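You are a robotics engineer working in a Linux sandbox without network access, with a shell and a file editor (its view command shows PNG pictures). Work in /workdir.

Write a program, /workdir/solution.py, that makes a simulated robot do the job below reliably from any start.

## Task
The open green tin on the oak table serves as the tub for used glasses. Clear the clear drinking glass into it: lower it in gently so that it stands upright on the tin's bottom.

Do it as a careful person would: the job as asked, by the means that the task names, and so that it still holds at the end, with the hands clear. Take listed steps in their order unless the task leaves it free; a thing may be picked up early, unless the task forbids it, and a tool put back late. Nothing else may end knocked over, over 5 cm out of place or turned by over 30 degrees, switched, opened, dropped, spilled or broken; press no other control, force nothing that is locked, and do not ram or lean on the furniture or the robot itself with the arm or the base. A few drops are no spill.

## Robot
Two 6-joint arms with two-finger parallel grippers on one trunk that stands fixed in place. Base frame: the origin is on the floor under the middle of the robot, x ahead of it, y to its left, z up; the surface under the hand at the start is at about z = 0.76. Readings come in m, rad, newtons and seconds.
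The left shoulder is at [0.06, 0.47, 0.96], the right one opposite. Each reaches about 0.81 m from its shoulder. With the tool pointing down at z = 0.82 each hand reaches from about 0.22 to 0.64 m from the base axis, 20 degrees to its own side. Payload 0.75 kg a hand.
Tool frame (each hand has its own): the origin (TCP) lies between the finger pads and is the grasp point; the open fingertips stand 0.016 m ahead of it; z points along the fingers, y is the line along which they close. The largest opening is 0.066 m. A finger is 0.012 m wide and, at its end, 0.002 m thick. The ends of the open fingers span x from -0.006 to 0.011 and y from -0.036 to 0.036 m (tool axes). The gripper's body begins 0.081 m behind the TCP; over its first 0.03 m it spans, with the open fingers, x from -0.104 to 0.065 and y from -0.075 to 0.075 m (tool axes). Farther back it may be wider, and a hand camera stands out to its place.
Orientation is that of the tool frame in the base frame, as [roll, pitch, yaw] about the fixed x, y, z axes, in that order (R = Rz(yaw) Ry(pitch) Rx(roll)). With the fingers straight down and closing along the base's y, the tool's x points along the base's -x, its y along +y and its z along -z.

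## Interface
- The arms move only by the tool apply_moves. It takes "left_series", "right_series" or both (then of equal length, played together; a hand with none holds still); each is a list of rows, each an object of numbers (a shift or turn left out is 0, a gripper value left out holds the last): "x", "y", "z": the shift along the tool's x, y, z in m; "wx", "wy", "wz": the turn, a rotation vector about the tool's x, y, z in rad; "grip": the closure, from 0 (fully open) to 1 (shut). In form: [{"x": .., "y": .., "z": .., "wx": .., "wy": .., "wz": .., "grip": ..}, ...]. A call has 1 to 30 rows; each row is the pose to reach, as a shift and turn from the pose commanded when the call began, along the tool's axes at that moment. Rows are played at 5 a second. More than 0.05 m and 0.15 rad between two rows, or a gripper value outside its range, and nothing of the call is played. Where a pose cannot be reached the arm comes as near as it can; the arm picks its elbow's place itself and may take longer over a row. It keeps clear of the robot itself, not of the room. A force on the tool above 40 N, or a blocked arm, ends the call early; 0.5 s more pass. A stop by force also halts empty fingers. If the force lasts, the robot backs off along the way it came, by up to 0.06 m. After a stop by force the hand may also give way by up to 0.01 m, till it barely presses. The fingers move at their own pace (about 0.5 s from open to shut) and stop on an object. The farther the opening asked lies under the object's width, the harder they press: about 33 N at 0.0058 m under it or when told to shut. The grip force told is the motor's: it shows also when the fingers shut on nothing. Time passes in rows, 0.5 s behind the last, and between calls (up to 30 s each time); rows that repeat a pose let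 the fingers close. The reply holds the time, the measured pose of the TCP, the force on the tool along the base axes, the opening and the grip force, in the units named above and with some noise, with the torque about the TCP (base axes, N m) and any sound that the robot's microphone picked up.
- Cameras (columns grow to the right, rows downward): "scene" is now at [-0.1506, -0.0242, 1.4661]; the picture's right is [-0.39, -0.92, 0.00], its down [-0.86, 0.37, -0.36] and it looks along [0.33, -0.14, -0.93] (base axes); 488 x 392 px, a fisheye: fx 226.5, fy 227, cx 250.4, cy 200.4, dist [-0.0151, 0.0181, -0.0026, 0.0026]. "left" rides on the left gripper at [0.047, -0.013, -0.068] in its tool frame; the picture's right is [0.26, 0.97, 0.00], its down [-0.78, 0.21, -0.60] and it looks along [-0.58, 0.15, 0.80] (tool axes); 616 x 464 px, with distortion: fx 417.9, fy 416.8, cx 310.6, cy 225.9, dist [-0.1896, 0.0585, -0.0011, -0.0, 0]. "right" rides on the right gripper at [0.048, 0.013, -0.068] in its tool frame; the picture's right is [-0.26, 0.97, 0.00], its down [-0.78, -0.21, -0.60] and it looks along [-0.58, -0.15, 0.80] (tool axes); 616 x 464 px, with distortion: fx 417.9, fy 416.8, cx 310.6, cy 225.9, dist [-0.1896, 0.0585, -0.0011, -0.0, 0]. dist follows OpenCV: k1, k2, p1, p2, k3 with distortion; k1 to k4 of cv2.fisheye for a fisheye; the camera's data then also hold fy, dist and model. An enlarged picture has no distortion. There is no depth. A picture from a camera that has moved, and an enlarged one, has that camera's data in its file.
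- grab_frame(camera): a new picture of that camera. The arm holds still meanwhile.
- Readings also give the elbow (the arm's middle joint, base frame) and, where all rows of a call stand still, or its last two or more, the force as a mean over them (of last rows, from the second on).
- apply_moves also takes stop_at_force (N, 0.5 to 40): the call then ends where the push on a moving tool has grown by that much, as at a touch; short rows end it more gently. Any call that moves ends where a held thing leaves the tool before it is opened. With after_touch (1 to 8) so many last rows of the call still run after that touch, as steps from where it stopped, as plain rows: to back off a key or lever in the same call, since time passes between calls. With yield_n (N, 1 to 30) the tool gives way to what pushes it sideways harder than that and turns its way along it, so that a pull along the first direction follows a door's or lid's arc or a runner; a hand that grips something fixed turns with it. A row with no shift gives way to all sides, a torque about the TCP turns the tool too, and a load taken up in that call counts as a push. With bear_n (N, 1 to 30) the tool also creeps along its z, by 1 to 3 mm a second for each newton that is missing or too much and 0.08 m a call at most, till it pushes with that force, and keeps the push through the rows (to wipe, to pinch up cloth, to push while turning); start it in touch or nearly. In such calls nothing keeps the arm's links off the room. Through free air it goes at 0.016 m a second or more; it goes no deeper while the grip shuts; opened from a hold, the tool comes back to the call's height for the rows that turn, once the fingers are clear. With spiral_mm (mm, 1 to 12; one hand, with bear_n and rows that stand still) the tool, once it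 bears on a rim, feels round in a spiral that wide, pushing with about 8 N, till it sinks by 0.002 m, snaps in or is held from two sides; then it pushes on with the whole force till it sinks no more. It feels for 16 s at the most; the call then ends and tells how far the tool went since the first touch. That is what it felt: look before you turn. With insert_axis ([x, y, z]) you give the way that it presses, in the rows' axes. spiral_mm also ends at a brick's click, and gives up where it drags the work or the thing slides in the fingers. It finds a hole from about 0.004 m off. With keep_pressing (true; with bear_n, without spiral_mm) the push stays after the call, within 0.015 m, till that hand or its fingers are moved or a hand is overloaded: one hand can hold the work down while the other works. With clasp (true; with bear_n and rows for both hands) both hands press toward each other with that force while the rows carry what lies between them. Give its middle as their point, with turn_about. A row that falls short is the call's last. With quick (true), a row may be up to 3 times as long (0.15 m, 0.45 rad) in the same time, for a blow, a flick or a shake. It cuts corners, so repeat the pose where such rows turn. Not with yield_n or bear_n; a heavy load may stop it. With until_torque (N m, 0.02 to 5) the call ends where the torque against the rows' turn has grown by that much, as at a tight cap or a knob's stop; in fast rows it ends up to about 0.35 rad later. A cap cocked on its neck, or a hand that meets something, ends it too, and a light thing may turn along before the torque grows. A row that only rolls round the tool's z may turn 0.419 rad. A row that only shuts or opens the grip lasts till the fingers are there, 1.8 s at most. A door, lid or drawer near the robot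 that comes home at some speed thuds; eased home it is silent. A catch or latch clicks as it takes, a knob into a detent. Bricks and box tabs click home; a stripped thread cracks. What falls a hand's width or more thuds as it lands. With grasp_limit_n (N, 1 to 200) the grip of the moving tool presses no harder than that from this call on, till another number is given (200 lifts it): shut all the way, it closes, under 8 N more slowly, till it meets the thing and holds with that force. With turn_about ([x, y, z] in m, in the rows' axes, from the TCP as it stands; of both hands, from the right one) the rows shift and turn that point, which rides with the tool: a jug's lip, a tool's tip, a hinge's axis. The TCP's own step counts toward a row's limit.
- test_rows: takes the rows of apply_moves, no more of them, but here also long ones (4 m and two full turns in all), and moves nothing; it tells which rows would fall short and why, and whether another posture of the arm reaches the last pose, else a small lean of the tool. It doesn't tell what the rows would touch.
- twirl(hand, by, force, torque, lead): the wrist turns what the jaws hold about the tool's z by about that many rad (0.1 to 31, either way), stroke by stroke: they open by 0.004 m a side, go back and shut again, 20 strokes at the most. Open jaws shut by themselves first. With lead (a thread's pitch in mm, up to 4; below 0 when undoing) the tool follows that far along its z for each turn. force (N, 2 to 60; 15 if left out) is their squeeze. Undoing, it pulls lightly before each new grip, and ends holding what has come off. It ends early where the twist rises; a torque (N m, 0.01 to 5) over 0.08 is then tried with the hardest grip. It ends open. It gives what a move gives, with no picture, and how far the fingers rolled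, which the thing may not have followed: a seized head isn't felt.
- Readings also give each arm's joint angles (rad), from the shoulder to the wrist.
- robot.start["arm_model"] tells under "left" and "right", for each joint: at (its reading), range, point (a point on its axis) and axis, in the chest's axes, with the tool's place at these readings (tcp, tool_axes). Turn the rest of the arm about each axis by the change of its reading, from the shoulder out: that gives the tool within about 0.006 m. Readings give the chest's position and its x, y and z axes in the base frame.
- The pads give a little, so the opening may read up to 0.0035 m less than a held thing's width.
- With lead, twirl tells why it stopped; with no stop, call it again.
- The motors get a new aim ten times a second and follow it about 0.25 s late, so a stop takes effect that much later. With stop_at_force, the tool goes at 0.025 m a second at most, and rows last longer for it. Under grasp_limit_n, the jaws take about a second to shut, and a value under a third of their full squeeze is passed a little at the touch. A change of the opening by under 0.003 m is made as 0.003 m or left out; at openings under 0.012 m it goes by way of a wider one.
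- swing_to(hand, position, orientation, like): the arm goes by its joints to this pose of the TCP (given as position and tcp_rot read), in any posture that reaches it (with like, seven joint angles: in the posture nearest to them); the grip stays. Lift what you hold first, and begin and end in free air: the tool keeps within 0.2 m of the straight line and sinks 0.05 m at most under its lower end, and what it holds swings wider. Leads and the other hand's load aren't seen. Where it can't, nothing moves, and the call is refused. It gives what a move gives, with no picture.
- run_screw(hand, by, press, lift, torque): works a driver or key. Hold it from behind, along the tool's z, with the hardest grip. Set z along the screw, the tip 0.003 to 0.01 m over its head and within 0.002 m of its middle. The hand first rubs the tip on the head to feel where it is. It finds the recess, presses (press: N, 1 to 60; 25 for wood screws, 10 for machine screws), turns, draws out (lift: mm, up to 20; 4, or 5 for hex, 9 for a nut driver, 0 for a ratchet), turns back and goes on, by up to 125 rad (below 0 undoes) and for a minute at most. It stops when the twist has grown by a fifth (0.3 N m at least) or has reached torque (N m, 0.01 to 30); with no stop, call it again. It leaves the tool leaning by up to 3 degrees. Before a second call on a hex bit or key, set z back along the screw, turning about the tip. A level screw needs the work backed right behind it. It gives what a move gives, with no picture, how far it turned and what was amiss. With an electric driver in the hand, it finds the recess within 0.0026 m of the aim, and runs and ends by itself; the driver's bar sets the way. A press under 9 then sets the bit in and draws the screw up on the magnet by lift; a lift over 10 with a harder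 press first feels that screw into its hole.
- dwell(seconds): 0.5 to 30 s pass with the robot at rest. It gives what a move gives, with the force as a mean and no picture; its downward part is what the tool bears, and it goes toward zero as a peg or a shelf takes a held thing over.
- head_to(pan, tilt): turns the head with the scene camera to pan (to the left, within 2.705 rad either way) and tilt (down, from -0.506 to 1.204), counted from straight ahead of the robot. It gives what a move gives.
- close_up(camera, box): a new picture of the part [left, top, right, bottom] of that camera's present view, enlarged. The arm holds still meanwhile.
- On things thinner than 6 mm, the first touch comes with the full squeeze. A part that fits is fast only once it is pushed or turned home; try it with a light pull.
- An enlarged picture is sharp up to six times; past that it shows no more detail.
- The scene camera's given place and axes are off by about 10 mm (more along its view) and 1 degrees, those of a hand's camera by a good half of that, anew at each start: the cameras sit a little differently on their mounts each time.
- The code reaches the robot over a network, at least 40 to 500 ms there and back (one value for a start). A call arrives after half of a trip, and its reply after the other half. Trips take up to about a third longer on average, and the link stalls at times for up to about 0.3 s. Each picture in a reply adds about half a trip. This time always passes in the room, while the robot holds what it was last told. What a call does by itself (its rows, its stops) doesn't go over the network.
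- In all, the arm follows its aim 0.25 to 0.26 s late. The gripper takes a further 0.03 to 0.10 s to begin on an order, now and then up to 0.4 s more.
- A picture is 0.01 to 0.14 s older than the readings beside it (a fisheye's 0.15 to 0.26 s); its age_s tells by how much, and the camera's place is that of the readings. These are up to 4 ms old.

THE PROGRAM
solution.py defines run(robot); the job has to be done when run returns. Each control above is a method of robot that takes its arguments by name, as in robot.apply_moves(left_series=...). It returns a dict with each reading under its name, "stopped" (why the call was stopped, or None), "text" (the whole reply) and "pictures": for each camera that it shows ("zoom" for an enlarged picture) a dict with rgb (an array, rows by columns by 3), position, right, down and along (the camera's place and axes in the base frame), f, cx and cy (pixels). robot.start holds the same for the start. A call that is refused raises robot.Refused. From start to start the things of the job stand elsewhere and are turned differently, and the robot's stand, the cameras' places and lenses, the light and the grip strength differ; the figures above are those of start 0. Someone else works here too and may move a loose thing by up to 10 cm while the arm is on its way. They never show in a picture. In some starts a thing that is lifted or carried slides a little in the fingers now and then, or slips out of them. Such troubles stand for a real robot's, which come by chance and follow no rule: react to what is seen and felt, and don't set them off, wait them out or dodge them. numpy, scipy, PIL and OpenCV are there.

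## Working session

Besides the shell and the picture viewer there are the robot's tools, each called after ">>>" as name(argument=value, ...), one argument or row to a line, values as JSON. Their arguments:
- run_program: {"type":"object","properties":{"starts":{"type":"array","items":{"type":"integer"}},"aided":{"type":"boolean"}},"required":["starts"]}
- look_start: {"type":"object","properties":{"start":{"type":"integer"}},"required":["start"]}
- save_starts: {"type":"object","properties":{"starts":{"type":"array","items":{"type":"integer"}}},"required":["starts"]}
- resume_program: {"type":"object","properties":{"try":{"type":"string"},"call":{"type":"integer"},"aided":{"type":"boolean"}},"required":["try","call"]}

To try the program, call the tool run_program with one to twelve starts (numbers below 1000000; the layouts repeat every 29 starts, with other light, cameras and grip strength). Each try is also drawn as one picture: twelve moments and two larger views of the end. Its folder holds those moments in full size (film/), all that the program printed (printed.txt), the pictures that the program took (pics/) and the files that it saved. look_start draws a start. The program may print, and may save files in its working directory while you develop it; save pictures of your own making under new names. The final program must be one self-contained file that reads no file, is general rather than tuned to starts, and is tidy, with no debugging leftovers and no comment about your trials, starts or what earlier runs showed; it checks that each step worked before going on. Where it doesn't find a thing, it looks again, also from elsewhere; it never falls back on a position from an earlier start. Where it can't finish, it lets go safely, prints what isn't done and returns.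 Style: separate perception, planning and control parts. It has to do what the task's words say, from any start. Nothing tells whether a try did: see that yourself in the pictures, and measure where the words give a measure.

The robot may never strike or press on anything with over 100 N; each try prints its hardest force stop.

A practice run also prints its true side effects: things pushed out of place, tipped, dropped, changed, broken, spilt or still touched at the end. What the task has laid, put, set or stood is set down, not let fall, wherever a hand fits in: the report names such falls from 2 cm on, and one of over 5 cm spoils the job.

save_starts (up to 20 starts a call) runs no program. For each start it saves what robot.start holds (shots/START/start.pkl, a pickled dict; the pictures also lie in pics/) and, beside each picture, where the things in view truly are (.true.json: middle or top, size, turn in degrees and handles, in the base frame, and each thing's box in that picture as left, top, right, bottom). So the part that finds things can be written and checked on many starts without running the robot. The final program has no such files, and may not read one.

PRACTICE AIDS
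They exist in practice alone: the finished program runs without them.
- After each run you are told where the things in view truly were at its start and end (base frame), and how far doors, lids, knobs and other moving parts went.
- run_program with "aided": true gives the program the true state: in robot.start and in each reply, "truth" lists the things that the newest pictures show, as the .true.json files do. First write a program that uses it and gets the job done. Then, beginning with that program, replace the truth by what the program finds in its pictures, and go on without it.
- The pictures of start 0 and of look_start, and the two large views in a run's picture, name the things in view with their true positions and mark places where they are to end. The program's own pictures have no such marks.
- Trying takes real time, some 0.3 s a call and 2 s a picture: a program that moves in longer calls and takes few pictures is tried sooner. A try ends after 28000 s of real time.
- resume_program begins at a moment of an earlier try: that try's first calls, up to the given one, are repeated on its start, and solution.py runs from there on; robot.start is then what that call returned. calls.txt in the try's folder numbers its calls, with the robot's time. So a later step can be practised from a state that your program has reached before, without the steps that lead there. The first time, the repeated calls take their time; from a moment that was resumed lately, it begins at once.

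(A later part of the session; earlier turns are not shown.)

```bash
cd /workdir; cat > lib_exp.py <<'E'
import numpy as np, time, pickle
from scipy.spatial.transform import Rotation as Ro
np.set_printoptions(precision=4,suppress=True,linewidth=200)
UP=np.array([0,0,1.]); SH={'left':np.array([.06,.47,.96]),'right':np.array([.06,-.47,.96])}
def frame(az,tilt,roll=0):
    u=np.array([np.cos(az),np.sin(az),0]); z=np.sin(tilt)*u-np.cos(tilt)*UP; x=-np.cos(tilt)*u-np.sin(tilt)*UP
    return Ro.from_rotvec(u*roll).as_matrix()@np.column_stack([x,np.cross(z,x),z])
class Bot:
    def __init__(s,robot): s.r=robot; s.st=dict(robot.start); s.truth={t['name']:t for t in robot.start.get('truth',[])}; s.log=[]
    def call(s,name,**k):
        r=getattr(s.r,name)(**k)
        if 'time_s' in r: s.st=r
        if r.get('pictures'):
            tr={t['name']:t for t in r.get('truth',[])}
            s.truth.update(tr)
            s.log.append(dict(name=name,args=k,pics=r['pictures'],truth=tr,st={a:b for a,b in s.st.items() if a not in('pictures',)}))
        if r.get('stopped'): print('STOPPED',name,r['stopped'])
        for l in r['text'].split('\n'):
            if not l.startswith(('left_','right_','chest','head pan','time_s','taken','left joints','right joints')) and 'times;' not in l: print('  NOTE',l)
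        return r
    def pose(s,h): return np.array(s.st[h+'_position']),Ro.from_euler('xyz',s.st[h+'_tcp_rot']).as_matrix()
    def move(s,h,p,R,speed=0.15,grip=None,**k):
        p0,R0=s.pose(h); d=R0.T@(p-p0); w=Ro.from_matrix(R0.T@R).as_rotvec()
        n=int(np.ceil(max(1.5*np.linalg.norm(d)/(speed*.2),1.5*np.linalg.norm(w)/0.13,1))); n=min(n,30)
        rows=[]
        for i in range(1,n+1):
            t=i/n; t=t*t*(3-2*t) if 'stop_at_force' not in k else t
            r=dict(zip(('x','y','z','wx','wy','wz'),map(float,np.r_[d*t,w*t])))
            if grip is not None: r['grip']=grip
            rows.append(r)
        return s.call('apply_moves',**{h+'_series':rows},**k)
    def go(s,h,p,R,speed=.15,tol=.003,**k):
        for i in range(3):
            s.move(h,p,R,speed,**k); q,Q=s.pose(h)
            e=Ro.from_matrix(Q@R.T).as_rotvec()
            print('   go err',(q-p)*1000,np.degrees(e),'F',s.st[h+'_contact_force'])
            if np.linalg.norm(q-p)<tol and np.linalg.norm(e)<.02: break
    def grip(s,h,g,**k): return s.call('apply_moves',**{h+'_series':[{'grip':g}]},**k)
    def rep(s,h,tag,cam=None):
        s.call('grab_frame',camera=cam or h); g=s.truth['tumbler']; p,R=s.pose(h)
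        print(tag,'t',s.st['time_s'],'tcp',p,'gap',s.st[h+'_finger_gap'],'gf',s.st[h+'_grip_force'],'F',s.st[h+'_contact_force'],'| glass',g['centre'],'tilt',g['tilt'],'yaw',g['yaw'],g['foot_top_z'],'in tool',R.T@(np.array(g['centre'])-p),'seen' if 'tumbler' in s.log[-1]['truth'] else 'UNSEEN')
    def zoom_at(s,p,half=45):
        c=s.call('grab_frame',camera='scene')['pictures']['scene']
        v=np.array([c['right'],c['down'],c['along']])@(p-c['position']); r=np.hypot(*v[:2]); th=np.arctan2(r,v[2])
        x,y=c['cx']+c['f']*th*v[0]/r,c['cy']+c['f']*th*v[1]/r
        return s.call('close_up',camera='scene',box=[int(x-half),int(y-half),int(x+half),int(y+half)])
E
cat > exp_main.py <<'E'
def wrist(h,p,R): return np.linalg.norm(p-0.2*R[:,2]-SH[h])
def best(h,C,tilt,side,z):
    out=[]
    a0=np.arctan2(*(C-SH[h])[1::-1])
    for da in np.radians(np.arange(-60,61,2)):
        R=frame(a0+da,tilt); p=np.r_[C[:2],z]+side*.038*R[:,1]
        out.append((max(wrist(h,p,R),.575)+.01*abs(da),a0+da))
    return min(out)
def run(robot):
    b=Bot(robot)
    G=np.array(b.truth['tumbler']['centre']);T=np.array(b.truth['games tin']['centre'])
    for h in SH:
        p=SH[h]+[.22,0,.14]
        b.call('swing_to',hand=h,position=list(p),orientation=[np.pi,0,np.pi])
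    b.call('head_to',pan=0.0,tilt=0.85)
    b.zoom_at(G);b.zoom_at(T)
    opts=[]
    for h in SH:
        for tilt in np.radians([0,10,15,20,25,30,35,40]):
            side=1 if h=='right' else -1
            a=best(h,G,tilt,side,.92);c=best(h,T,tilt,side,.95)
            if max(a[0],c[0])<.595: opts.append((tilt,h,side,a[1],c[1]));break
    print(opts)
    tilt,h,side,a1,a2=min(opts)
    R=frame(a1,tilt); u=np.array([np.cos(a1),np.sin(a1),0])
    P=np.r_[G[:2],.852-.018]+side*.038*R[:,1]
    b.go(h,P+UP*.16-u*.10,frame(a1,0)); b.rep(h,'view')
    b.go(h,P+UP*.075-u*.04,R); b.rep(h,'hover')
    G=np.array(b.truth['tumbler']['centre']);P=np.r_[G[:2],.852-.018]+side*.038*R[:,1]
    b.go(h,P+UP*.05-u*.02,R); b.rep(h,'hover2')
    b.go(h,P,R,.06); b.rep(h,'down')
    b.grip(h,.7); b.rep(h,'part')
    b.grip(h,1.); b.rep(h,'shut'); b.zoom_at(G+UP*.03)
    b.move(h,P+UP*.03,R,.06); b.rep(h,'lift')
    b.move(h,P+UP*.125,R,.1); b.rep(h,'lift2'); b.zoom_at(G+UP*.13)
    T=np.array(b.truth['games tin']['centre'])
    R2=frame(a2,tilt); P2=np.r_[T[:2],P[2]+.007]+side*.038*R2[:,1]
    b.go(h,P2+UP*.115,R2,.12); b.rep(h,'over'); b.zoom_at(T+UP*.06,60)
    b.move(h,P2+UP*.025,R2,.06); b.rep(h,'in')
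    for i in range(10):
        p,_=b.pose(h)
        b.move(h,np.r_[p[:2],p[2]-.004],b.pose(h)[1],.02); b.rep(h,'step')
        if p[2]-b.pose(h)[0][2]<.0015: break
    b.grip(h,.85); b.rep(h,'open1')
    b.grip(h,.5); b.rep(h,'open2')
    p,R3=b.pose(h)
    b.move(h,p+UP*.08,R3,.08); b.rep(h,'up')
    b.call('swing_to',hand=h,position=list(SH[h]+[.22,0,.14]),orientation=[np.pi,0,np.pi])
    b.zoom_at(T+UP*.03)
    pickle.dump(b.log,open('log.pkl','wb'))
E
cat lib_exp.py exp_main.py > solution.py
```

```text
(no output)
```

>>> run_program(
  starts=[0],
  aided=true,
)

```text
start 0: the program ran to its end; ended at 79 s after 67 calls; force stops 0; side effects: none; picture: runs/004_start0/film.png
truly, at the start (base frame, m): tumbler middle [0.324, -0.087, 0.806], turned 30.0 degrees; games tin middle [0.419, 0.112, 0.802], turned -92.0 degrees; remote power key middle [0.506, 0.272, 0.784], slid to -0.0 (shut 0.0, open 0.002); remote louder key middle [0.54, 0.27, 0.784], slid to -0.0 (shut 0.0, open 0.002); remote channel key middle [0.54, 0.29, 0.784], slid to -0.0 (shut 0.0, open 0.002); remote quieter key middle [0.564, 0.27, 0.784], slid to -0.0 (shut 0.0, open 0.002); remote mute key middle [0.564, 0.29, 0.784], slid to -0.0 (shut 0.0, open 0.002); television remote middle [0.575, 0.28, 0.772], turned 180.0 degrees; left table drawer middle [0.46, 0.3, 0.65], slid to 0.0 (shut 0.0, open 0.33); sponge middle [0.65, 0.4, 0.776]; lid middle [0.42, 0.55, 0.777], turned 90.0 degrees
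truly, at the end (base frame, m): tumbler middle [0.41, 0.108, 0.81], turned 86.0 degrees; games tin middle [0.419, 0.112, 0.802], turned -92.0 degrees; lid middle [0.42, 0.55, 0.777], turned 90.0 degrees; teaspoon middle [0.546, -0.44, 0.767], turned 170.0 degrees; mug middle [0.556, -0.56, 0.807], turned -120.0 degrees; remote power key middle [0.506, 0.272, 0.784], slid to -0.0 (shut 0.0, open 0.002); remote channel key middle [0.54, 0.29, 0.784], slid to -0.0 (shut 0.0, open 0.002); remote louder key middle [0.54, 0.27, 0.784], slid to -0.0 (shut 0.0, open 0.002)
truly, parts that move: remote power key slides from 0 (shut) to 2 (open) mm: -0 at the start, -0 to -0 on the way, -0 at the end; remote louder key slides from 0 (shut) to 2 (open) mm: -0 at the start, -0 to -0 on the way, -0 at the end; remote channel key slides from 0 (shut) to 2 (open) mm: -0 at the start, -0 to -0 on the way, -0 at the end; remote quieter key slides from 0 (shut) to 2 (open) mm: -0 at the start, -0 to -0 on the way, -0 at the end; remote mute key slides from 0 (shut) to 2 (open) mm: -0 at the start, -0 to -0 on the way, -0 at the end; left table drawer slides from 0 (shut) to 330 (open) mm: 0 at the start, 0 to 0 on the way, 0 at the end; right table drawer slides from 0 (shut) to 330 (open) mm: 0 at the start, 0 to 0 on the way, 0 at the end
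, 0.922] tilt 9 yaw 86.0 [0.868, 0.976] in tool [0.0136 0.0238 0.033 ] seen
in t 48.6 tcp [0.3955 0.0847 0.887 ] gap 0.0036 gf 32.9 F [3.6, -3.8, 3.2] | glass [0.409, 0.107, 0.852] tilt 9 yaw 87.0 [0.798, 0.906] in tool [0.0133 0.0253 0.033 ] seen
step t 50.6 tcp [0.3956 0.0841 0.8827] gap 0.0036 gf 32.6 F [3.9, -3.0, 3.8] | glass [0.409, 0.107, 0.848] tilt 9 yaw 87.0 [0.794, 0.901] in tool [0.0138 0.0257 0.0326] seen
step t 52.6 tcp [0.3948 0.0844 0.8779] gap 0.0036 gf 32.7 F [3.1, -2.6, 4.0] | glass [0.409, 0.107, 0.843] tilt 9 yaw 87.0 [0.79, 0.897] in tool [0.013  0.026  0.0329] seen
step t 54.5 tcp [0.3948 0.0839 0.8738] gap 0.0036 gf 32.9 F [4.4, -2.3, 3.3] | glass [0.409, 0.106, 0.839] tilt 9 yaw 87.0 [0.785, 0.892] in tool [0.0127 0.0256 0.0329] seen
step t 56.5 tcp [0.3948 0.0837 0.8701] gap 0.0036 gf 33.4 F [3.8, -4.0, 4.4] | glass [0.408, 0.106, 0.835] tilt 9 yaw 87.0 [0.781, 0.888] in tool [0.0136 0.0251 0.033 ] seen
step t 58.4 tcp [0.3949 0.0833 0.866 ] gap 0.0036 gf 33.9 F [3.2, -3.7, 3.5] | glass [0.409, 0.106, 0.831] tilt 9 yaw 87.0 [0.777, 0.884] in tool [0.0132 0.026  0.033 ] seen
step t 60.3 tcp [0.3949 0.083  0.8625] gap 0.0036 gf 32.4 F [2.8, -2.4, 3.8] | glass [0.409, 0.106, 0.827] tilt 9 yaw 87.0 [0.774, 0.881] in tool [0.0135 0.0262 0.0335] seen
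step t 62.2 tcp [0.3942 0.0837 0.8588] gap 0.0036 gf 33.2 F [3.5, -3.2, 4.4] | glass [0.408, 0.106, 0.824] tilt 9 yaw 87.0 [0.77, 0.877] in tool [0.0131 0.0255 0.0328] seen
step t 64.2 tcp [0.3945 0.0835 0.8533] gap 0.0036 gf 32.4 F [1.3, -0.1, 3.9] | glass [0.408, 0.106, 0.818] tilt 9 yaw 87.0 [0.765, 0.872] in tool [0.0134 0.0254 0.0333] seen
step t 66.1 tcp [0.3945 0.0834 0.8496] gap 0.0036 gf 33.0 F [2.6, -3.5, 2.4] | glass [0.408, 0.106, 0.815] tilt 9 yaw 87.0 [0.761, 0.868] in tool [0.0134 0.0255 0.0326] seen
step t 68.0 tcp [0.3944 0.0827 0.8488] gap 0.0036 gf 33.4 F [2.2, -3.8, 6.2] | glass [0.408, 0.106, 0.814] tilt 8 yaw 87.0 [0.761, 0.867] in tool [0.014  0.0261 0.0326] seen
open1 t 70.0 tcp [0.3943 0.0822 0.8483] gap 0.0092 gf 0.1 F [0.8, -1.9, 5.8] | glass [0.41, 0.108, 0.81] tilt 0 yaw 86.0 [0.764, 0.856] in tool [0.0152 0.0294 0.0359] seen
open2 t 71.9 tcp [0.3942 0.0827 0.8477] gap 0.0332 gf 0.1 F [0.6, -2.0, 3.6] | glass [0.41, 0.108, 0.81] tilt 0 yaw 86.0 [0.764, 0.856] in tool [0.0146 0.0291 0.0354] seen
up t 75.0 tcp [0.3919 0.0863 0.9044] gap 0.0332 gf 0.0 F [-1.5, 2.4, -9.0] | glass [0.41, 0.108, 0.81] tilt 0 yaw 86.0 [0.764, 0.856] in tool [0.0186 0.0275 0.0928] seen
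```

```bash
cd /workdir; head -32 runs/004_start0/printed.txt; ls runs/004_start0 runs/004_start0/pics | grep -v json | tr '\n' ' '; cat > sheet.py <<'E'
import sys,cv2,numpy as np,glob
d=sys.argv[1]; pats=sys.argv[2:]
fs=[]
for p in pats: fs+=sorted(glob.glob(f'{d}/pics/{p}*.png'))
ims=[]
for f in fs:
    i=cv2.imread(f); s=min(400/i.shape[1],320/i.shape[0]); i=cv2.resize(i,None,fx=s,fy=s,interpolation=cv2.INTER_AREA)
    i=cv2.copyMakeBorder(i,0,320-i.shape[0],0,400-i.shape[1],0); cv2.putText(i,f.split('/')[-1][:-4],(3,16),0,.55,(0,255,255),2); ims.append(i)
while len(ims)%4: ims.append(np.zeros((320,400,3),np.uint8))
cv2.imwrite('view/a.png',np.vstack([np.hstack(ims[k:k+4]) for k in range(0,len(ims),4)]))
E
```

```text
[(np.float64(0.17453292519943295), 'left', -1, np.float64(-1.7565091351961606), np.float64(-0.7840034641622955)), (np.float64(0.6108652381980153), 'right', 1, np.float64(0.9672910893223127), np.float64(1.262433598203549))]
   go err [-1.6181  2.7029 -1.9   ] [ 0.5407 -0.5423  0.3366] F [-12.3, 22.2, -7.7]
   go err [-0.6181 -1.8971 -0.2   ] [ 0.2432 -0.2556 -0.1772] F [-0.9, 1.1, 3.0]
view t 15.1 tcp [0.3045 0.0164 0.9938] gap 0.066 gf 0.0 F [-0.9, 1.1, 3.0] | glass [0.324, -0.087, 0.806] tilt 0 yaw 30.0 [0.76, 0.852] in tool [-0.0988  0.0379  0.1874] seen
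   go err [1.7607 0.3712 5.    ] [-0.3703  0.0358 -0.0561] F [1.4, -1.7, 4.9]
   go err [-0.6393 -0.6288  0.6   ] [-0.4581 -0.1194 -0.1402] F [3.6, -6.0, 6.3]
hover t 19.0 tcp [ 0.2934 -0.0413  0.9096] gap 0.066 gf 0.2 F [3.6, -6.0, 6.3] | glass [0.324, -0.087, 0.806] tilt 0 yaw 30.0 [0.76, 0.852] in tool [-0.0197  0.0382  0.1091] seen
   go err [-1.0464  3.4273 -4.7   ] [ 1.0168  0.5899 -0.1914] F [-10.9, 23.4, -1.0]
   go err [ 0.5536 -0.3727 -2.5   ] [0.4818 0.2321 0.2845] F [-9.9, 22.6, -2.0]
hover2 t 22.0 tcp [ 0.2909 -0.0607  0.8815] gap 0.066 gf 0.0 F [-9.9, 22.6, -2.0] | glass [0.324, -0.087, 0.806] tilt 0 yaw 30.0 [0.76, 0.852] in tool [-0.0071  0.0377  0.0776] seen
   go err [-0.1534 -0.4166  3.7   ] [-0.1524 -0.3496 -0.2827] F [-7.6, 19.3, 1.3]
   go err [-0.0534 -1.8166  1.7   ] [-0.4333 -0.2963 -0.1099] F [-5.1, 12.5, 2.6]
down t 26.0 tcp [ 0.2866 -0.0818  0.8357] gap 0.066 gf 0.1 F [-5.1, 12.5, 2.6] | glass [0.324, -0.087, 0.806] tilt 0 yaw 30.0 [0.76, 0.852] in tool [0.0072 0.0375 0.0291] seen
part t 28.0 tcp [ 0.2865 -0.0814  0.8343] gap 0.0204 gf 0.2 F [-2.9, 6.6, 2.7] | glass [0.324, -0.087, 0.806] tilt 0 yaw 30.0 [0.76, 0.852] in tool [0.0065 0.0377 0.0278] seen
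shut t 29.9 tcp [ 0.2871 -0.0815  0.8344] gap 0.0044 gf 33.1 F [-7.3, 17.3, 1.6] | glass [0.318, -0.088, 0.806] tilt 0 yaw 29.0 [0.76, 0.852] in tool [0.0045 0.0313 0.0283] seen
lift t 33.5 tcp [ 0.2847 -0.0765  0.8411] gap 0.0036 gf 32.8 F [0.9, -1.3, -8.2] | glass [0.312, -0.082, 0.809] tilt 6 yaw 30.0 [0.758, 0.861] in tool [0.0044 0.0284 0.0313] seen
lift2 t 37.0 tcp [ 0.2854 -0.0797  0.9504] gap 0.0036 gf 33.1 F [-2.0, 4.4, -10.9] | glass [0.31, -0.084, 0.918] tilt 7 yaw 30.0 [0.865, 0.97] in tool [0.0052 0.0255 0.0316] seen
   go err [-0.7674 -2.9925  4.4   ] [-1.3267  0.6307  0.174 ] F [15.1, -18.6, -0.8]
   go err [1.4326 0.9075 1.    ] [-0.405  -0.1198  0.1017] F [11.4, -11.6, -3.1]
over t 43.5 tcp [0.3936 0.086  0.957 ] gap 0.0036 gf 33.3 F [11.4, -11.6, -3.1] | glass [0.405, 0.108, 0.922] tilt 9 yaw 86.0 [0.868, 0.976] in tool [0.0136 0.0238 0.033 ] seen
in t 48.6 tcp [0.3955 0.0847 0.887 ] gap 0.0036 gf 32.9 F [3.6, -3.8, 3.2] | glass [0.409, 0.107, 0.852] tilt 9 yaw 87.0 [0.798, 0.906] in tool [0.0133 0.0253 0.033 ] seen
step t 50.6 tcp [0.3956 0.0841 0.8827] gap 0.0036 gf 32.6 F [3.9, -3.0, 3.8] | glass [0.409, 0.107, 0.848] tilt 9 yaw 87.0 [0.794, 0.901] in tool [0.0138 0.0257 0.0326] seen
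step t 52.6 tcp [0.3948 0.0844 0.8779] gap 0.0036 gf 32.7 F [3.1, -2.6, 4.0] | glass [0.409, 0.107, 0.843] tilt 9 yaw 87.0 [0.79, 0.897] in tool [0.013  0.026  0.0329] seen
step t 54.5 tcp [0.3948 0.0839 0.8738] gap 0.0036 gf 32.9 F [4.4, -2.3, 3.3] | glass [0.409, 0.106, 0.839] tilt 9 yaw 87.0 [0.785, 0.892] in tool [0.0127 0.0256 0.0329] seen
step t 56.5 tcp [0.3948 0.0837 0.8701] gap 0.0036 gf 33.4 F [3.8, -4.0, 4.4] | glass [0.408, 0.106, 0.835] tilt 9 yaw 87.0 [0.781, 0.888] in tool [0.0136 0.0251 0.033 ] seen
step t 58.4 tcp [0.3949 0.0833 0.866 ] gap 0.0036 gf 33.9 F [3.2, -3.7, 3.5] | glass [0.409, 0.106, 0.831] tilt 9 yaw 87.0 [0.777, 0.884] in tool [0.0132 0.026  0.033 ] seen
step t 60.3 tcp [0.3949 0.083  0.8625] gap 0.0036 gf 32.4 F [2.8, -2.4, 3.8] | glass [0.409, 0.106, 0.827] tilt 9 yaw 87.0 [0.774, 0.881] in tool [0.0135 0.0262 0.0335] seen
step t 62.2 tcp [0.3942 0.0837 0.8588] gap 0.0036 gf 33.2 F [3.5, -3.2, 4.4] | glass [0.408, 0.106, 0.824] tilt 9 yaw 87.0 [0.77, 0.877] in tool [0.0131 0.0255 0.0328] seen
step t 64.2 tcp [0.3945 0.0835 0.8533] gap 0.0036 gf 32.4 F [1.3, -0.1, 3.9] | glass [0.408, 0.106, 0.818] tilt 9 yaw 87.0 [0.765, 0.872] in tool [0.0134 0.0254 0.0333] seen
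step t 66.1 tcp [0.3945 0.0834 0.8496] gap 0.0036 gf 33.0 F [2.6, -3.5, 2.4] | glass [0.408, 0.106, 0.815] tilt 9 yaw 87.0 [0.761, 0.868] in tool [0.0134 0.0255 0.0326] seen
step t 68.0 tcp [0.3944 0.0827 0.8488] gap 0.0036 gf 33.4 F [2.2, -3.8, 6.2] | glass [0.408, 0.106, 0.814] tilt 8 yaw 87.0 [0.761, 0.867] in tool [0.014  0.0261 0.0326] seen
open1 t 70.0 tcp [0.3943 0.0822 0.8483] gap 0.0092 gf 0.1 F [0.8, -1.9, 5.8] | glass [0.41, 0.108, 0.81] tilt 0 yaw 86.0 [0.764, 0.856] in tool [0.0152 0.0294 0.0359] seen
runs/004_start0: calls.txt film film.png log.pkl pics printed.txt solution.py  runs/004_start0/pics: 000_left.png 000_right.png 000_scene.png 005_scene.png 006_zoom.png 007_scene.png 008_zoom.png 012_left.png 016_left.png 019_left.png 023_left.png 025_left.png 028_left.png 029_scene.png 030_zoom.png 032_left.png 035_left.png 036_scene.png 037_zoom.png 041_left.png 042_scene.png 043_zoom.png 045_left.png 048_left.png 050_left.png 052_left.png 055_left.png 057_left.png 059_left.png 062_left.png 064_left.png 066_left.png 069_left.png 071_left.png 073_left.png 076_left.png 078_scene.png 079_zoom.png 
```

```bash
cd /workdir; python3 sheet.py runs/004_start0 005 012 016 019 023 028 030 035 037 041 042 043 045 069 076 079
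```

```text
(no output)
```

View /workdir/view/a.png

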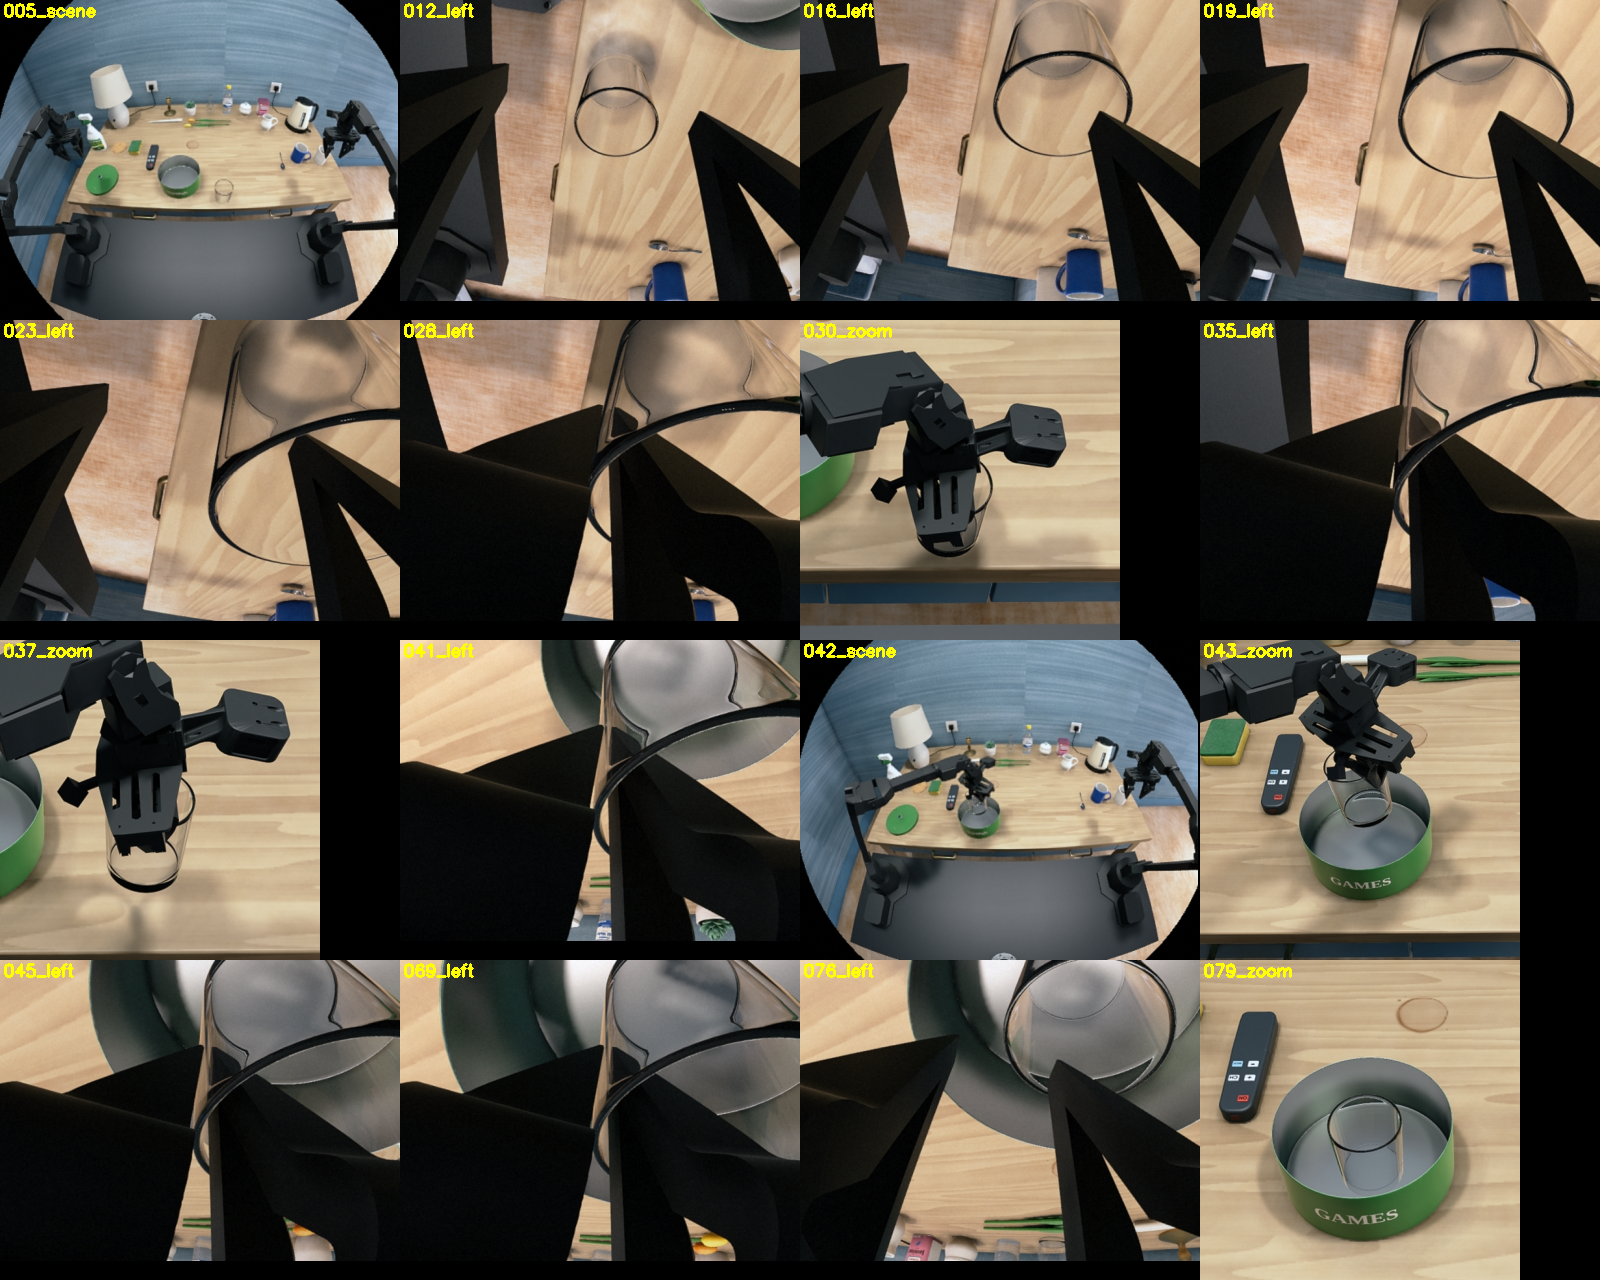

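```bash
cd /workdir; cat > rect.py <<'E'
import pickle,cv2,numpy as np,json,sys
def project(c,P):
    v=(P-c['position'])@np.array([c['right'],c['down'],c['along']]).T
    x,y,z=v[...,0],v[...,1],v[...,2]; m=c.get('model')
    if m=='fisheye':
        r=np.hypot(x,y)+1e-9; t=np.arctan2(r,z); k=c['dist']; s=t*(1+k[0]*t**2+k[1]*t**4+k[2]*t**6+k[3]*t**8)/r; a,b=x*s,y*s
    else:
        a,b=x/z,y/z
        if m=='radial':
            k=c['dist']; r2=a*a+b*b; s=1+k[0]*r2+k[1]*r2**2+k[4]*r2**3
            a,b=a*s+2*k[2]*a*b+k[3]*(r2+2*a*a),b*s+k[2]*(r2+2*b*b)+2*k[3]*a*b
    return np.stack([c['cx']+c['f']*a,c['cy']+c.get('fy',c['f'])*b],-1)
if __name__=='__main__':
    ims=[]
    for i in map(int,sys.argv[1:]):
        c=pickle.load(open(f'shots/{i}/start.pkl','rb'))['pictures']['scene']
        X,Y=np.meshgrid(np.arange(1.1,0.1,-.003),np.arange(.9,-.9,-.003),indexing='ij')
        uv=project(c,np.dstack([X,Y,X*0+.76])).astype(np.float32)
        im=cv2.remap(c['rgb'][:,:,::-1],uv[...,0],uv[...,1],cv2.INTER_CUBIC)
        px=lambda x,y:(int((.9-y)/.003),int((1.1-x)/.003))
        for y in(.47,-.47):
            for r in(.68,.73): cv2.circle(im,px(.06,y),int(r/.003),(255,255,0),1)
        for x in np.arange(.2,1.1,.1): cv2.line(im,px(x,.02),px(x,-.02),(0,0,255),1); cv2.putText(im,'%.1f'%x,px(x,.9),0,.35,(0,255,255))
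        for t in json.load(open(f'shots/{i}/pics/000_scene.true.json'))['things']:
            if t['name'] in('tumbler','games tin'): cv2.circle(im,px(*t['centre'][:2]),int(t['size'][0]/2/.003),(255,0,255),1)
        cv2.putText(im,str(i),(40,20),0,.7,(0,255,255),2); ims.append(im)
    cv2.imwrite('view/a.png',np.vstack([np.hstack(ims[k:k+3]) for k in range(0,len(ims),3)]))
E
python3 rect.py 2 14 15 4 5 12 16 24 26
```

```text
(no output)
```

View /workdir/view/a.png

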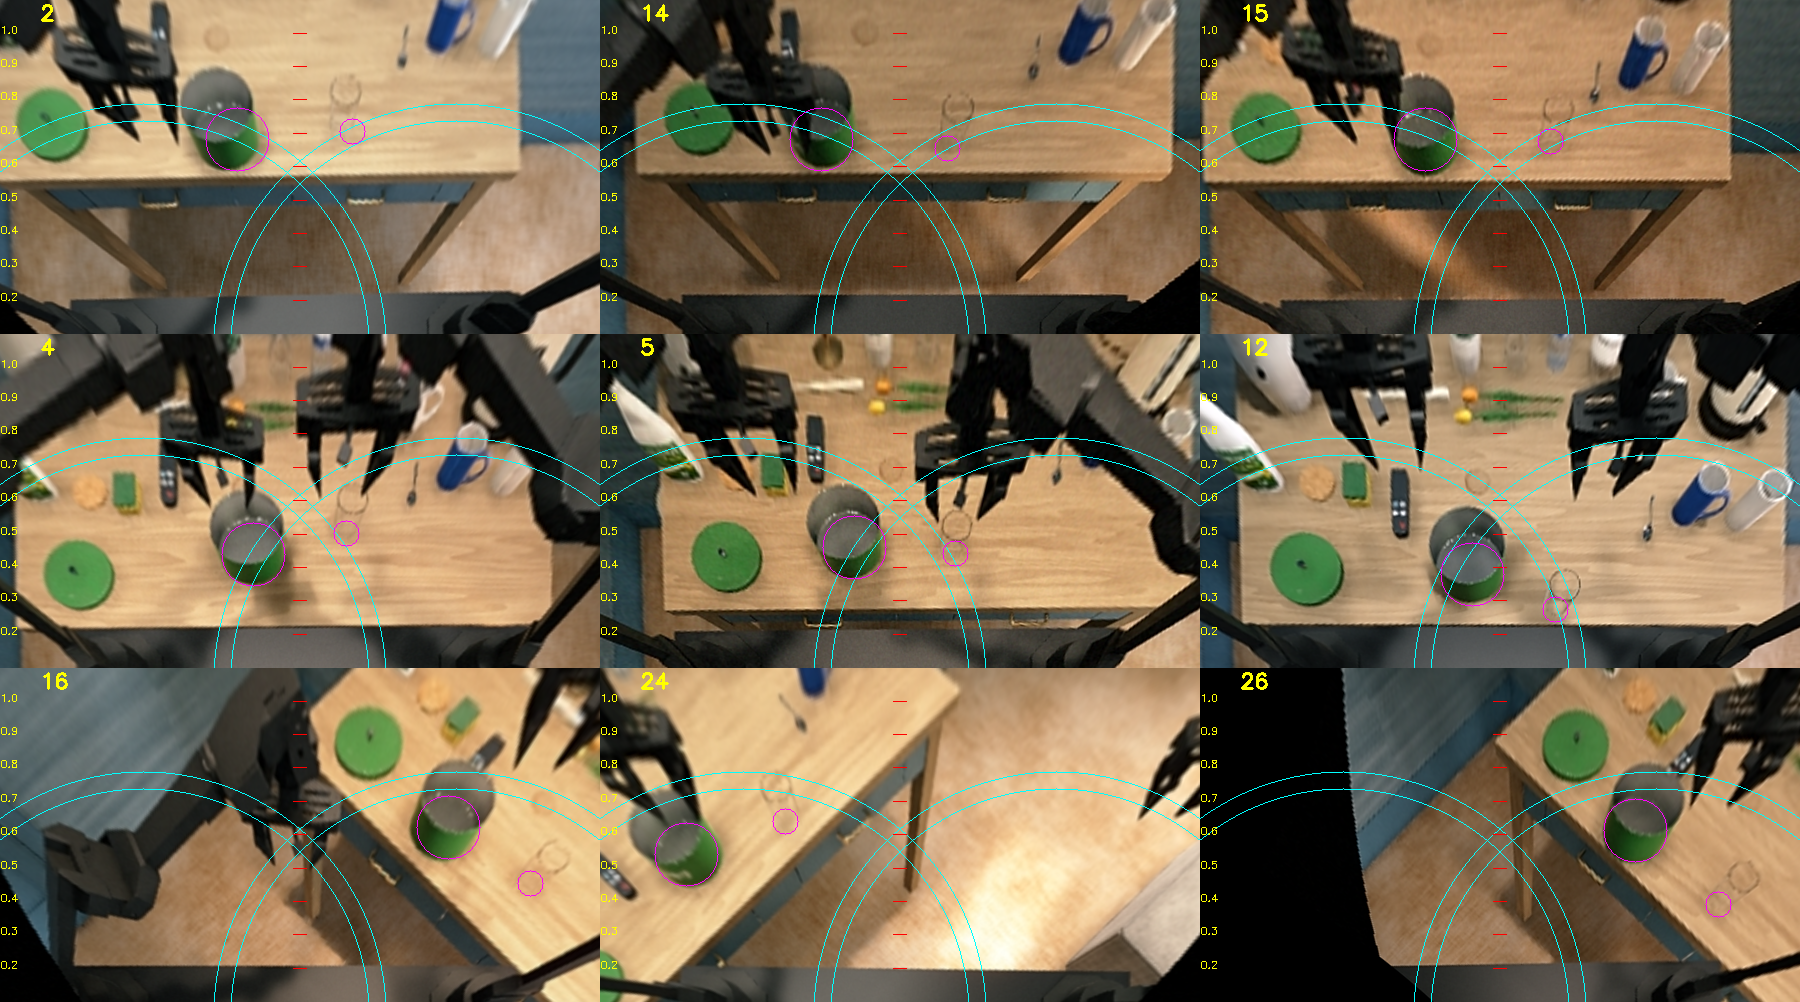

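```bash
cd /workdir; cat > exp_main.py <<'E'
def wrist(h,p,R): return np.linalg.norm(p-0.2*R[:,2]-SH[h])
def best(h,C,tilt,side,z):
    out=[]
    a0=np.arctan2(*(C-SH[h])[1::-1])
    for da in np.radians(np.arange(-60,61,2)):
        R=frame(a0+da,tilt); p=np.r_[C[:2],z]+side*.038*R[:,1]
        out.append((max(wrist(h,p,R),.575)+.01*abs(da),a0+da))
    return min(out)
def park(b,h): b.call('swing_to',hand=h,position=list(SH[h]+[.22,0,.14]),orientation=[np.pi,0,np.pi])
def need(h,C,z):
    for tilt in np.radians(np.arange(0,66,5)):
        if best(h,C,tilt,1,z)[0]<.597: return tilt
    return 9
def leg(b,h,tilt,dest,tin):
    side=1 if h=='right' else -1
    depth=np.interp(np.degrees(tilt),[0,50],[.02,.011]); ROLL=np.radians(4)*side
    print('LEG',h,np.degrees(tilt),dest)
    for k in range(3):
        G=np.array(b.truth['tumbler']['centre'])
        a1=best(h,G,tilt,side,.89)[1]
        R=frame(a1,tilt,ROLL); u=np.array([np.cos(a1),np.sin(a1),0]); n=np.cross(UP,u)
        P=np.r_[G[:2],.852-depth]+side*.037*n+u*np.tan(tilt)*.004
        if k==0:
            V=frame(a1,max(0,tilt-.45)); pv=P+UP*.15-u*.14
            while wrist(h,pv,V)>.595: pv=pv-u*.005
            b.go(h,pv,V,tol=.01); b.rep(h,'view')
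        b.go(h,P+UP*.065-u*.04,R,tol=.005); b.rep(h,'hover')
        if np.linalg.norm(G-b.truth['tumbler']['centre'])<.005: break
    b.go(h,P,R,.06); b.rep(h,'down')
    b.grip(h,.7)
    b.grip(h,1.); b.rep(h,'shut')
    b.go(h,P+UP*.03,R,.06,tol=.008); b.rep(h,'lift')
    T=np.array(b.truth['games tin']['centre']) if tin else dest
    a2=best(h,T,tilt,side,.95 if tin else .87)[1]
    R2=frame(a2,tilt,ROLL); P2=np.r_[T[:2],P[2]+.004*tin]+side*.035*R2[:,1]*[1,1,0]
    H=.115 if tin or h=='left' else .03
    pl=P+UP*H
    while wrist(h,pl,R)>.595: pl=pl-u*.005
    b.go(h,pl,R,.1,tol=.01); b.rep(h,'lift2')
    b.go(h,P2+UP*H,R2,.12,tol=.006); b.rep(h,'over'); b.zoom_at(T+UP*.06,50)
    b.move(h,P2+UP*.025,R2,.06); b.rep(h,'in')
    b.move(h,b.pose(h)[0]-UP*.045,b.pose(h)[1],.02,stop_at_force=3.); b.rep(h,'touch')
    b.grip(h,.85)
    b.grip(h,.5); b.rep(h,'open2')
    p,R3=b.pose(h)
    b.move(h,p+UP*.07-.02*R3[:,2],R3,.08); b.rep(h,'up')
    b.grip(h,0.)
    park(b,h)
    b.zoom_at(T+UP*.03)
def run(robot):
  b=Bot(robot)
  try:
    for h in SH: park(b,h)
    b.call('head_to',pan=0.0,tilt=0.75)
    G=np.array(b.truth['tumbler']['centre']);T=np.array(b.truth['games tin']['centre'])
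    b.zoom_at(G);b.zoom_at(T); b.call('close_up',camera='scene',box=[150,90,350,290])
    opts=sorted((max(need(h,G,.89),need(h,T,.95)),h) for h in SH); print(opts)
    if opts[0][0]<.85: leg(b,opts[0][1],opts[0][0],None,True)
    else:
        S=np.array([.635,0,.8]); leg(b,'right',need('right',S,.87),S,False)
        S2=np.array([.65,.42,.8]); leg(b,'left',need('left',S,.88),S2,False)
        leg(b,'left',need('left',T,.95),None,True)
  finally: pickle.dump(b.log,open('log.pkl','wb'))
E
sed -i "s/^            print('   go err'.*$//" lib_exp.py
cat lib_exp.py exp_main.py > solution.py
```

```text
(no output)
```

>>> run_program(
  starts=[2,4],
  aided=true,
)

```text
start 2: the program ran to its end; ended at 122 s after 116 calls; force stops 4, the hardest at 40 N; side effects: games tin was pushed out of place; picture: runs/005_start2/film.png
truly, at the start (base frame, m): tumbler middle [0.705, -0.156, 0.806], turned 67.0 degrees; games tin middle [0.683, 0.189, 0.802], turned 144.0 degrees
truly, at the end (base frame, m): games tin middle [0.788, 0.377, 0.802], turned 101.0 degrees
truly, parts that move: right table drawer slides from 0 (shut) to 330 (open) mm: 0 at the start, 0 to 0 on the way, 0 at the end; left table drawer slides from 0 (shut) to 330 (open) mm: 0 at the start, 0 to 0 on the way, 0 at the end; remote quieter key slides from 0 (shut) to 2 (open) mm: -0 at the start, -0 to -0 on the way, -0 at the end
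.3251  0.9545] gap 0.0 gf 26.5 F [-5.0, -3.1, -8.7] | glass [-0.143, 0.299, 0.038] tilt 87 yaw -91.0 [-0.02, 0.095] in tool [0.5336 0.102  0.739 ] seen
  NOTE left hand out of reach, approached as far as the arm can: row 27 (row 27: the arm is stretched; short by 0.009 m and 0.017 rad)
  NOTE stops so far: 4, the hardest at 40 N
  NOTE left hand out of reach, approached as far as the arm can: row 1 (row 1: the arm is stretched; short by 0.006 m and 0.0 rad)
  NOTE stops so far: 4, the hardest at 40 N
  NOTE left hand out of reach, approached as far as the arm can: row 1 (row 1: the arm is stretched; short by 0.01 m and 0.017 rad)
  NOTE stops so far: 4, the hardest at 40 N
over t 110.8 tcp [0.737  0.3459 0.9054] gap 0.0 gf 25.5 F [14.2, -0.7, -4.8] | glass [-0.143, 0.299, 0.038] tilt 87 yaw -91.0 [-0.02, 0.095] in tool [ 1.1361 -0.313   0.3745] seen
  NOTE left hand out of reach, approached as far as the arm can: row 3 (row 3: the arm is stretched; short by 0.012 m and 0.017 rad)
  NOTE stops so far: 4, the hardest at 40 N
in t 112.4 tcp [0.742  0.3455 0.9186] gap 0.0 gf 25.9 F [-8.9, 1.0, 1.2] | glass [-0.143, 0.299, 0.038] tilt 87 yaw -91.0 [-0.02, 0.095] in tool [ 1.1598 -0.32    0.3367] seen
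STOPPED apply_moves stopped in row 2 (left hand): the force on the tool changed by as much as was asked; the commanded pose now lies on the row's line, as far along as the tool got
  NOTE stops so far: 4, the hardest at 40 N
  NOTE stopped in row 2 (left hand): the force on the tool changed by as much as was asked; the commanded pose now lies on the row's line, as far along as the tool got
touch t 113.6 tcp [0.7412 0.3462 0.8936] gap 0.0 gf 26.5 F [29.4, -1.8, -3.0] | glass [-0.143, 0.299, 0.038] tilt 87 yaw -91.0 [-0.02, 0.095] in tool [ 1.1407 -0.31    0.3445] seen
  NOTE stops so far: 4, the hardest at 40 N
  NOTE stops so far: 4, the hardest at 40 N
open2 t 115.6 tcp [0.7414 0.3456 0.8974] gap 0.033 gf 0.1 F [22.2, -2.9, -2.5] | glass [-0.143, 0.299, 0.038] tilt 87 yaw -91.0 [-0.02, 0.095] in tool [ 1.1446 -0.3099  0.3418] seen
  NOTE left hand out of reach, approached as far as the arm can: row 5 (row 5: the arm is stretched; short by 0.015 m and 0.0 rad)
  NOTE stops so far: 4, the hardest at 40 N
up t 117.3 tcp [0.7345 0.3459 0.9386] gap 0.033 gf 0.1 F [-5.9, 0.4, -3.2] | glass [-0.143, 0.299, 0.038] tilt 87 yaw -91.0 [-0.02, 0.095] in tool [ 1.1612 -0.3089  0.3734] seen
  NOTE stops so far: 4, the hardest at 40 N
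  NOTE stops so far: 4, the hardest at 40 N

start 4: the program ran to its end; ended at 51 s after 47 calls; force stops 0; side effects: none; picture: runs/005_start4/film.png
truly, at the start (base frame, m): tumbler middle [0.503, -0.138, 0.806], turned 89.0 degrees; games tin middle [0.44, 0.14, 0.802], turned 88.0 degrees; remote louder key middle [0.624, 0.37, 0.784], slid to -0.0 (shut 0.0, open 0.002)
truly, at the end (base frame, m): tumbler middle [0.436, 0.144, 0.81], turned 127.0 degrees; games tin middle [0.44, 0.14, 0.802], turned 88.0 degrees; lid middle [0.37, 0.65, 0.777], turned 90.0 degrees
truly, parts that move: remote louder key slides from 0 (shut) to 2 (open) mm: -0 at the start, -0 to -0 on the way, -0 at the end; remote power key slides from 0 (shut) to 2 (open) mm: -0 at the start, -0 to -0 on the way, -0 at the end; right table drawer slides from 0 (shut) to 330 (open) mm: 0 at the start, 0 to 0 on the way, 0 at the end; remote quieter key slides from 0 (shut) to 2 (open) mm: -0 at the start, -0 to -0 on the way, -0 at the end; remote channel key slides from 0 (shut) to 2 (open) mm: -0 at the start, -0 to -0 on the way, -0 at the end; remote mute key slides from 0 (shut) to 2 (open) mm: -0 at the start, -0 to -0 on the way, -0 at the end
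w t 10.4 tcp [ 0.3677 -0.1951  0.9917] gap 0.0659 gf 0.1 F [-9.3, -11.2, -2.3] | glass [0.503, -0.138, 0.806] tilt 0 yaw 89.0 [0.76, 0.852] in tool [-0.0743 -0.0328  0.2224] seen
hover t 13.7 tcp [ 0.4523 -0.1297  0.9041] gap 0.0659 gf 0.1 F [1.6, 2.6, 6.2] | glass [0.574, -0.074, 0.806] tilt 0 yaw 88.0 [0.76, 0.852] in tool [-0.0245 -0.0354  0.1603] seen
hover t 16.5 tcp [ 0.5228 -0.0672  0.9039] gap 0.0659 gf 0.0 F [-15.1, -11.8, 1.4] | glass [0.574, -0.074, 0.806] tilt 0 yaw 88.0 [0.76, 0.852] in tool [ 0.0409 -0.0435  0.0932] seen
down t 21.2 tcp [ 0.5569 -0.0401  0.8441] gap 0.0657 gf 0.1 F [1.5, 2.3, 9.4] | glass [0.574, -0.074, 0.806] tilt 0 yaw 88.0 [0.76, 0.852] in tool [ 0.0305 -0.0398  0.0196] seen
shut t 23.6 tcp [ 0.5603 -0.0443  0.8431] gap 0.0091 gf 26.6 F [-0.5, -2.3, 6.8] | glass [0.573, -0.072, 0.806] tilt 1 yaw 87.0 [0.76, 0.853] in tool [ 0.0297 -0.0323  0.0195] seen
lift t 28.3 tcp [ 0.5524 -0.0425  0.8684] gap 0.007 gf 27.5 F [6.3, 5.2, -10.8] | glass [0.569, -0.066, 0.828] tilt 6 yaw 94.0 [0.777, 0.879] in tool [ 0.0276 -0.0317  0.0263] seen
lift2 t 30.6 tcp [ 0.5547 -0.0439  0.9526] gap 0.007 gf 26.9 F [0.1, -0.9, -13.3] | glass [0.572, -0.068, 0.912] tilt 7 yaw 93.0 [0.861, 0.964] in tool [ 0.0278 -0.0324  0.0266] seen
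over t 36.1 tcp [0.4047 0.1541 0.9612] gap 0.007 gf 27.0 F [-7.2, -10.8, -1.4] | glass [0.433, 0.143, 0.92] tilt 7 yaw 126.0 [0.869, 0.971] in tool [ 0.0282 -0.0333  0.0268] seen
in t 39.8 tcp [0.4074 0.1535 0.8721] gap 0.007 gf 27.0 F [1.8, 3.2, 3.9] | glass [0.435, 0.143, 0.831] tilt 7 yaw 126.0 [0.78, 0.882] in tool [ 0.0279 -0.0322  0.0273] seen
STOPPED apply_moves stopped in row 2 (right hand): the force on the tool changed by as much as was asked; the commanded pose now lies on the row's line, as far along as the tool got
  NOTE stopped in row 2 (right hand): the force on the tool changed by as much as was asked; the commanded pose now lies on the row's line, as far along as the tool got
touch t 41.2 tcp [0.4066 0.1524 0.8655] gap 0.007 gf 27.3 F [-3.8, -5.9, -3.3] | glass [0.434, 0.141, 0.825] tilt 6 yaw 126.0 [0.774, 0.875] in tool [ 0.0277 -0.0324  0.0265] seen
open2 t 43.9 tcp [0.406  0.1525 0.8665] gap 0.0331 gf 0.0 F [-2.6, -3.6, -1.5] | glass [0.436, 0.144, 0.81] tilt 0 yaw 127.0 [0.764, 0.856] in tool [ 0.0362 -0.0348  0.0405] seen
up t 46.6 tcp [0.4019 0.1385 0.9307] gap 0.0331 gf 0.0 F [4.9, 6.7, -7.0] | glass [0.436, 0.144, 0.81] tilt 0 yaw 127.0 [0.764, 0.856] in tool [ 0.068  -0.0392  0.098 ] seen
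```

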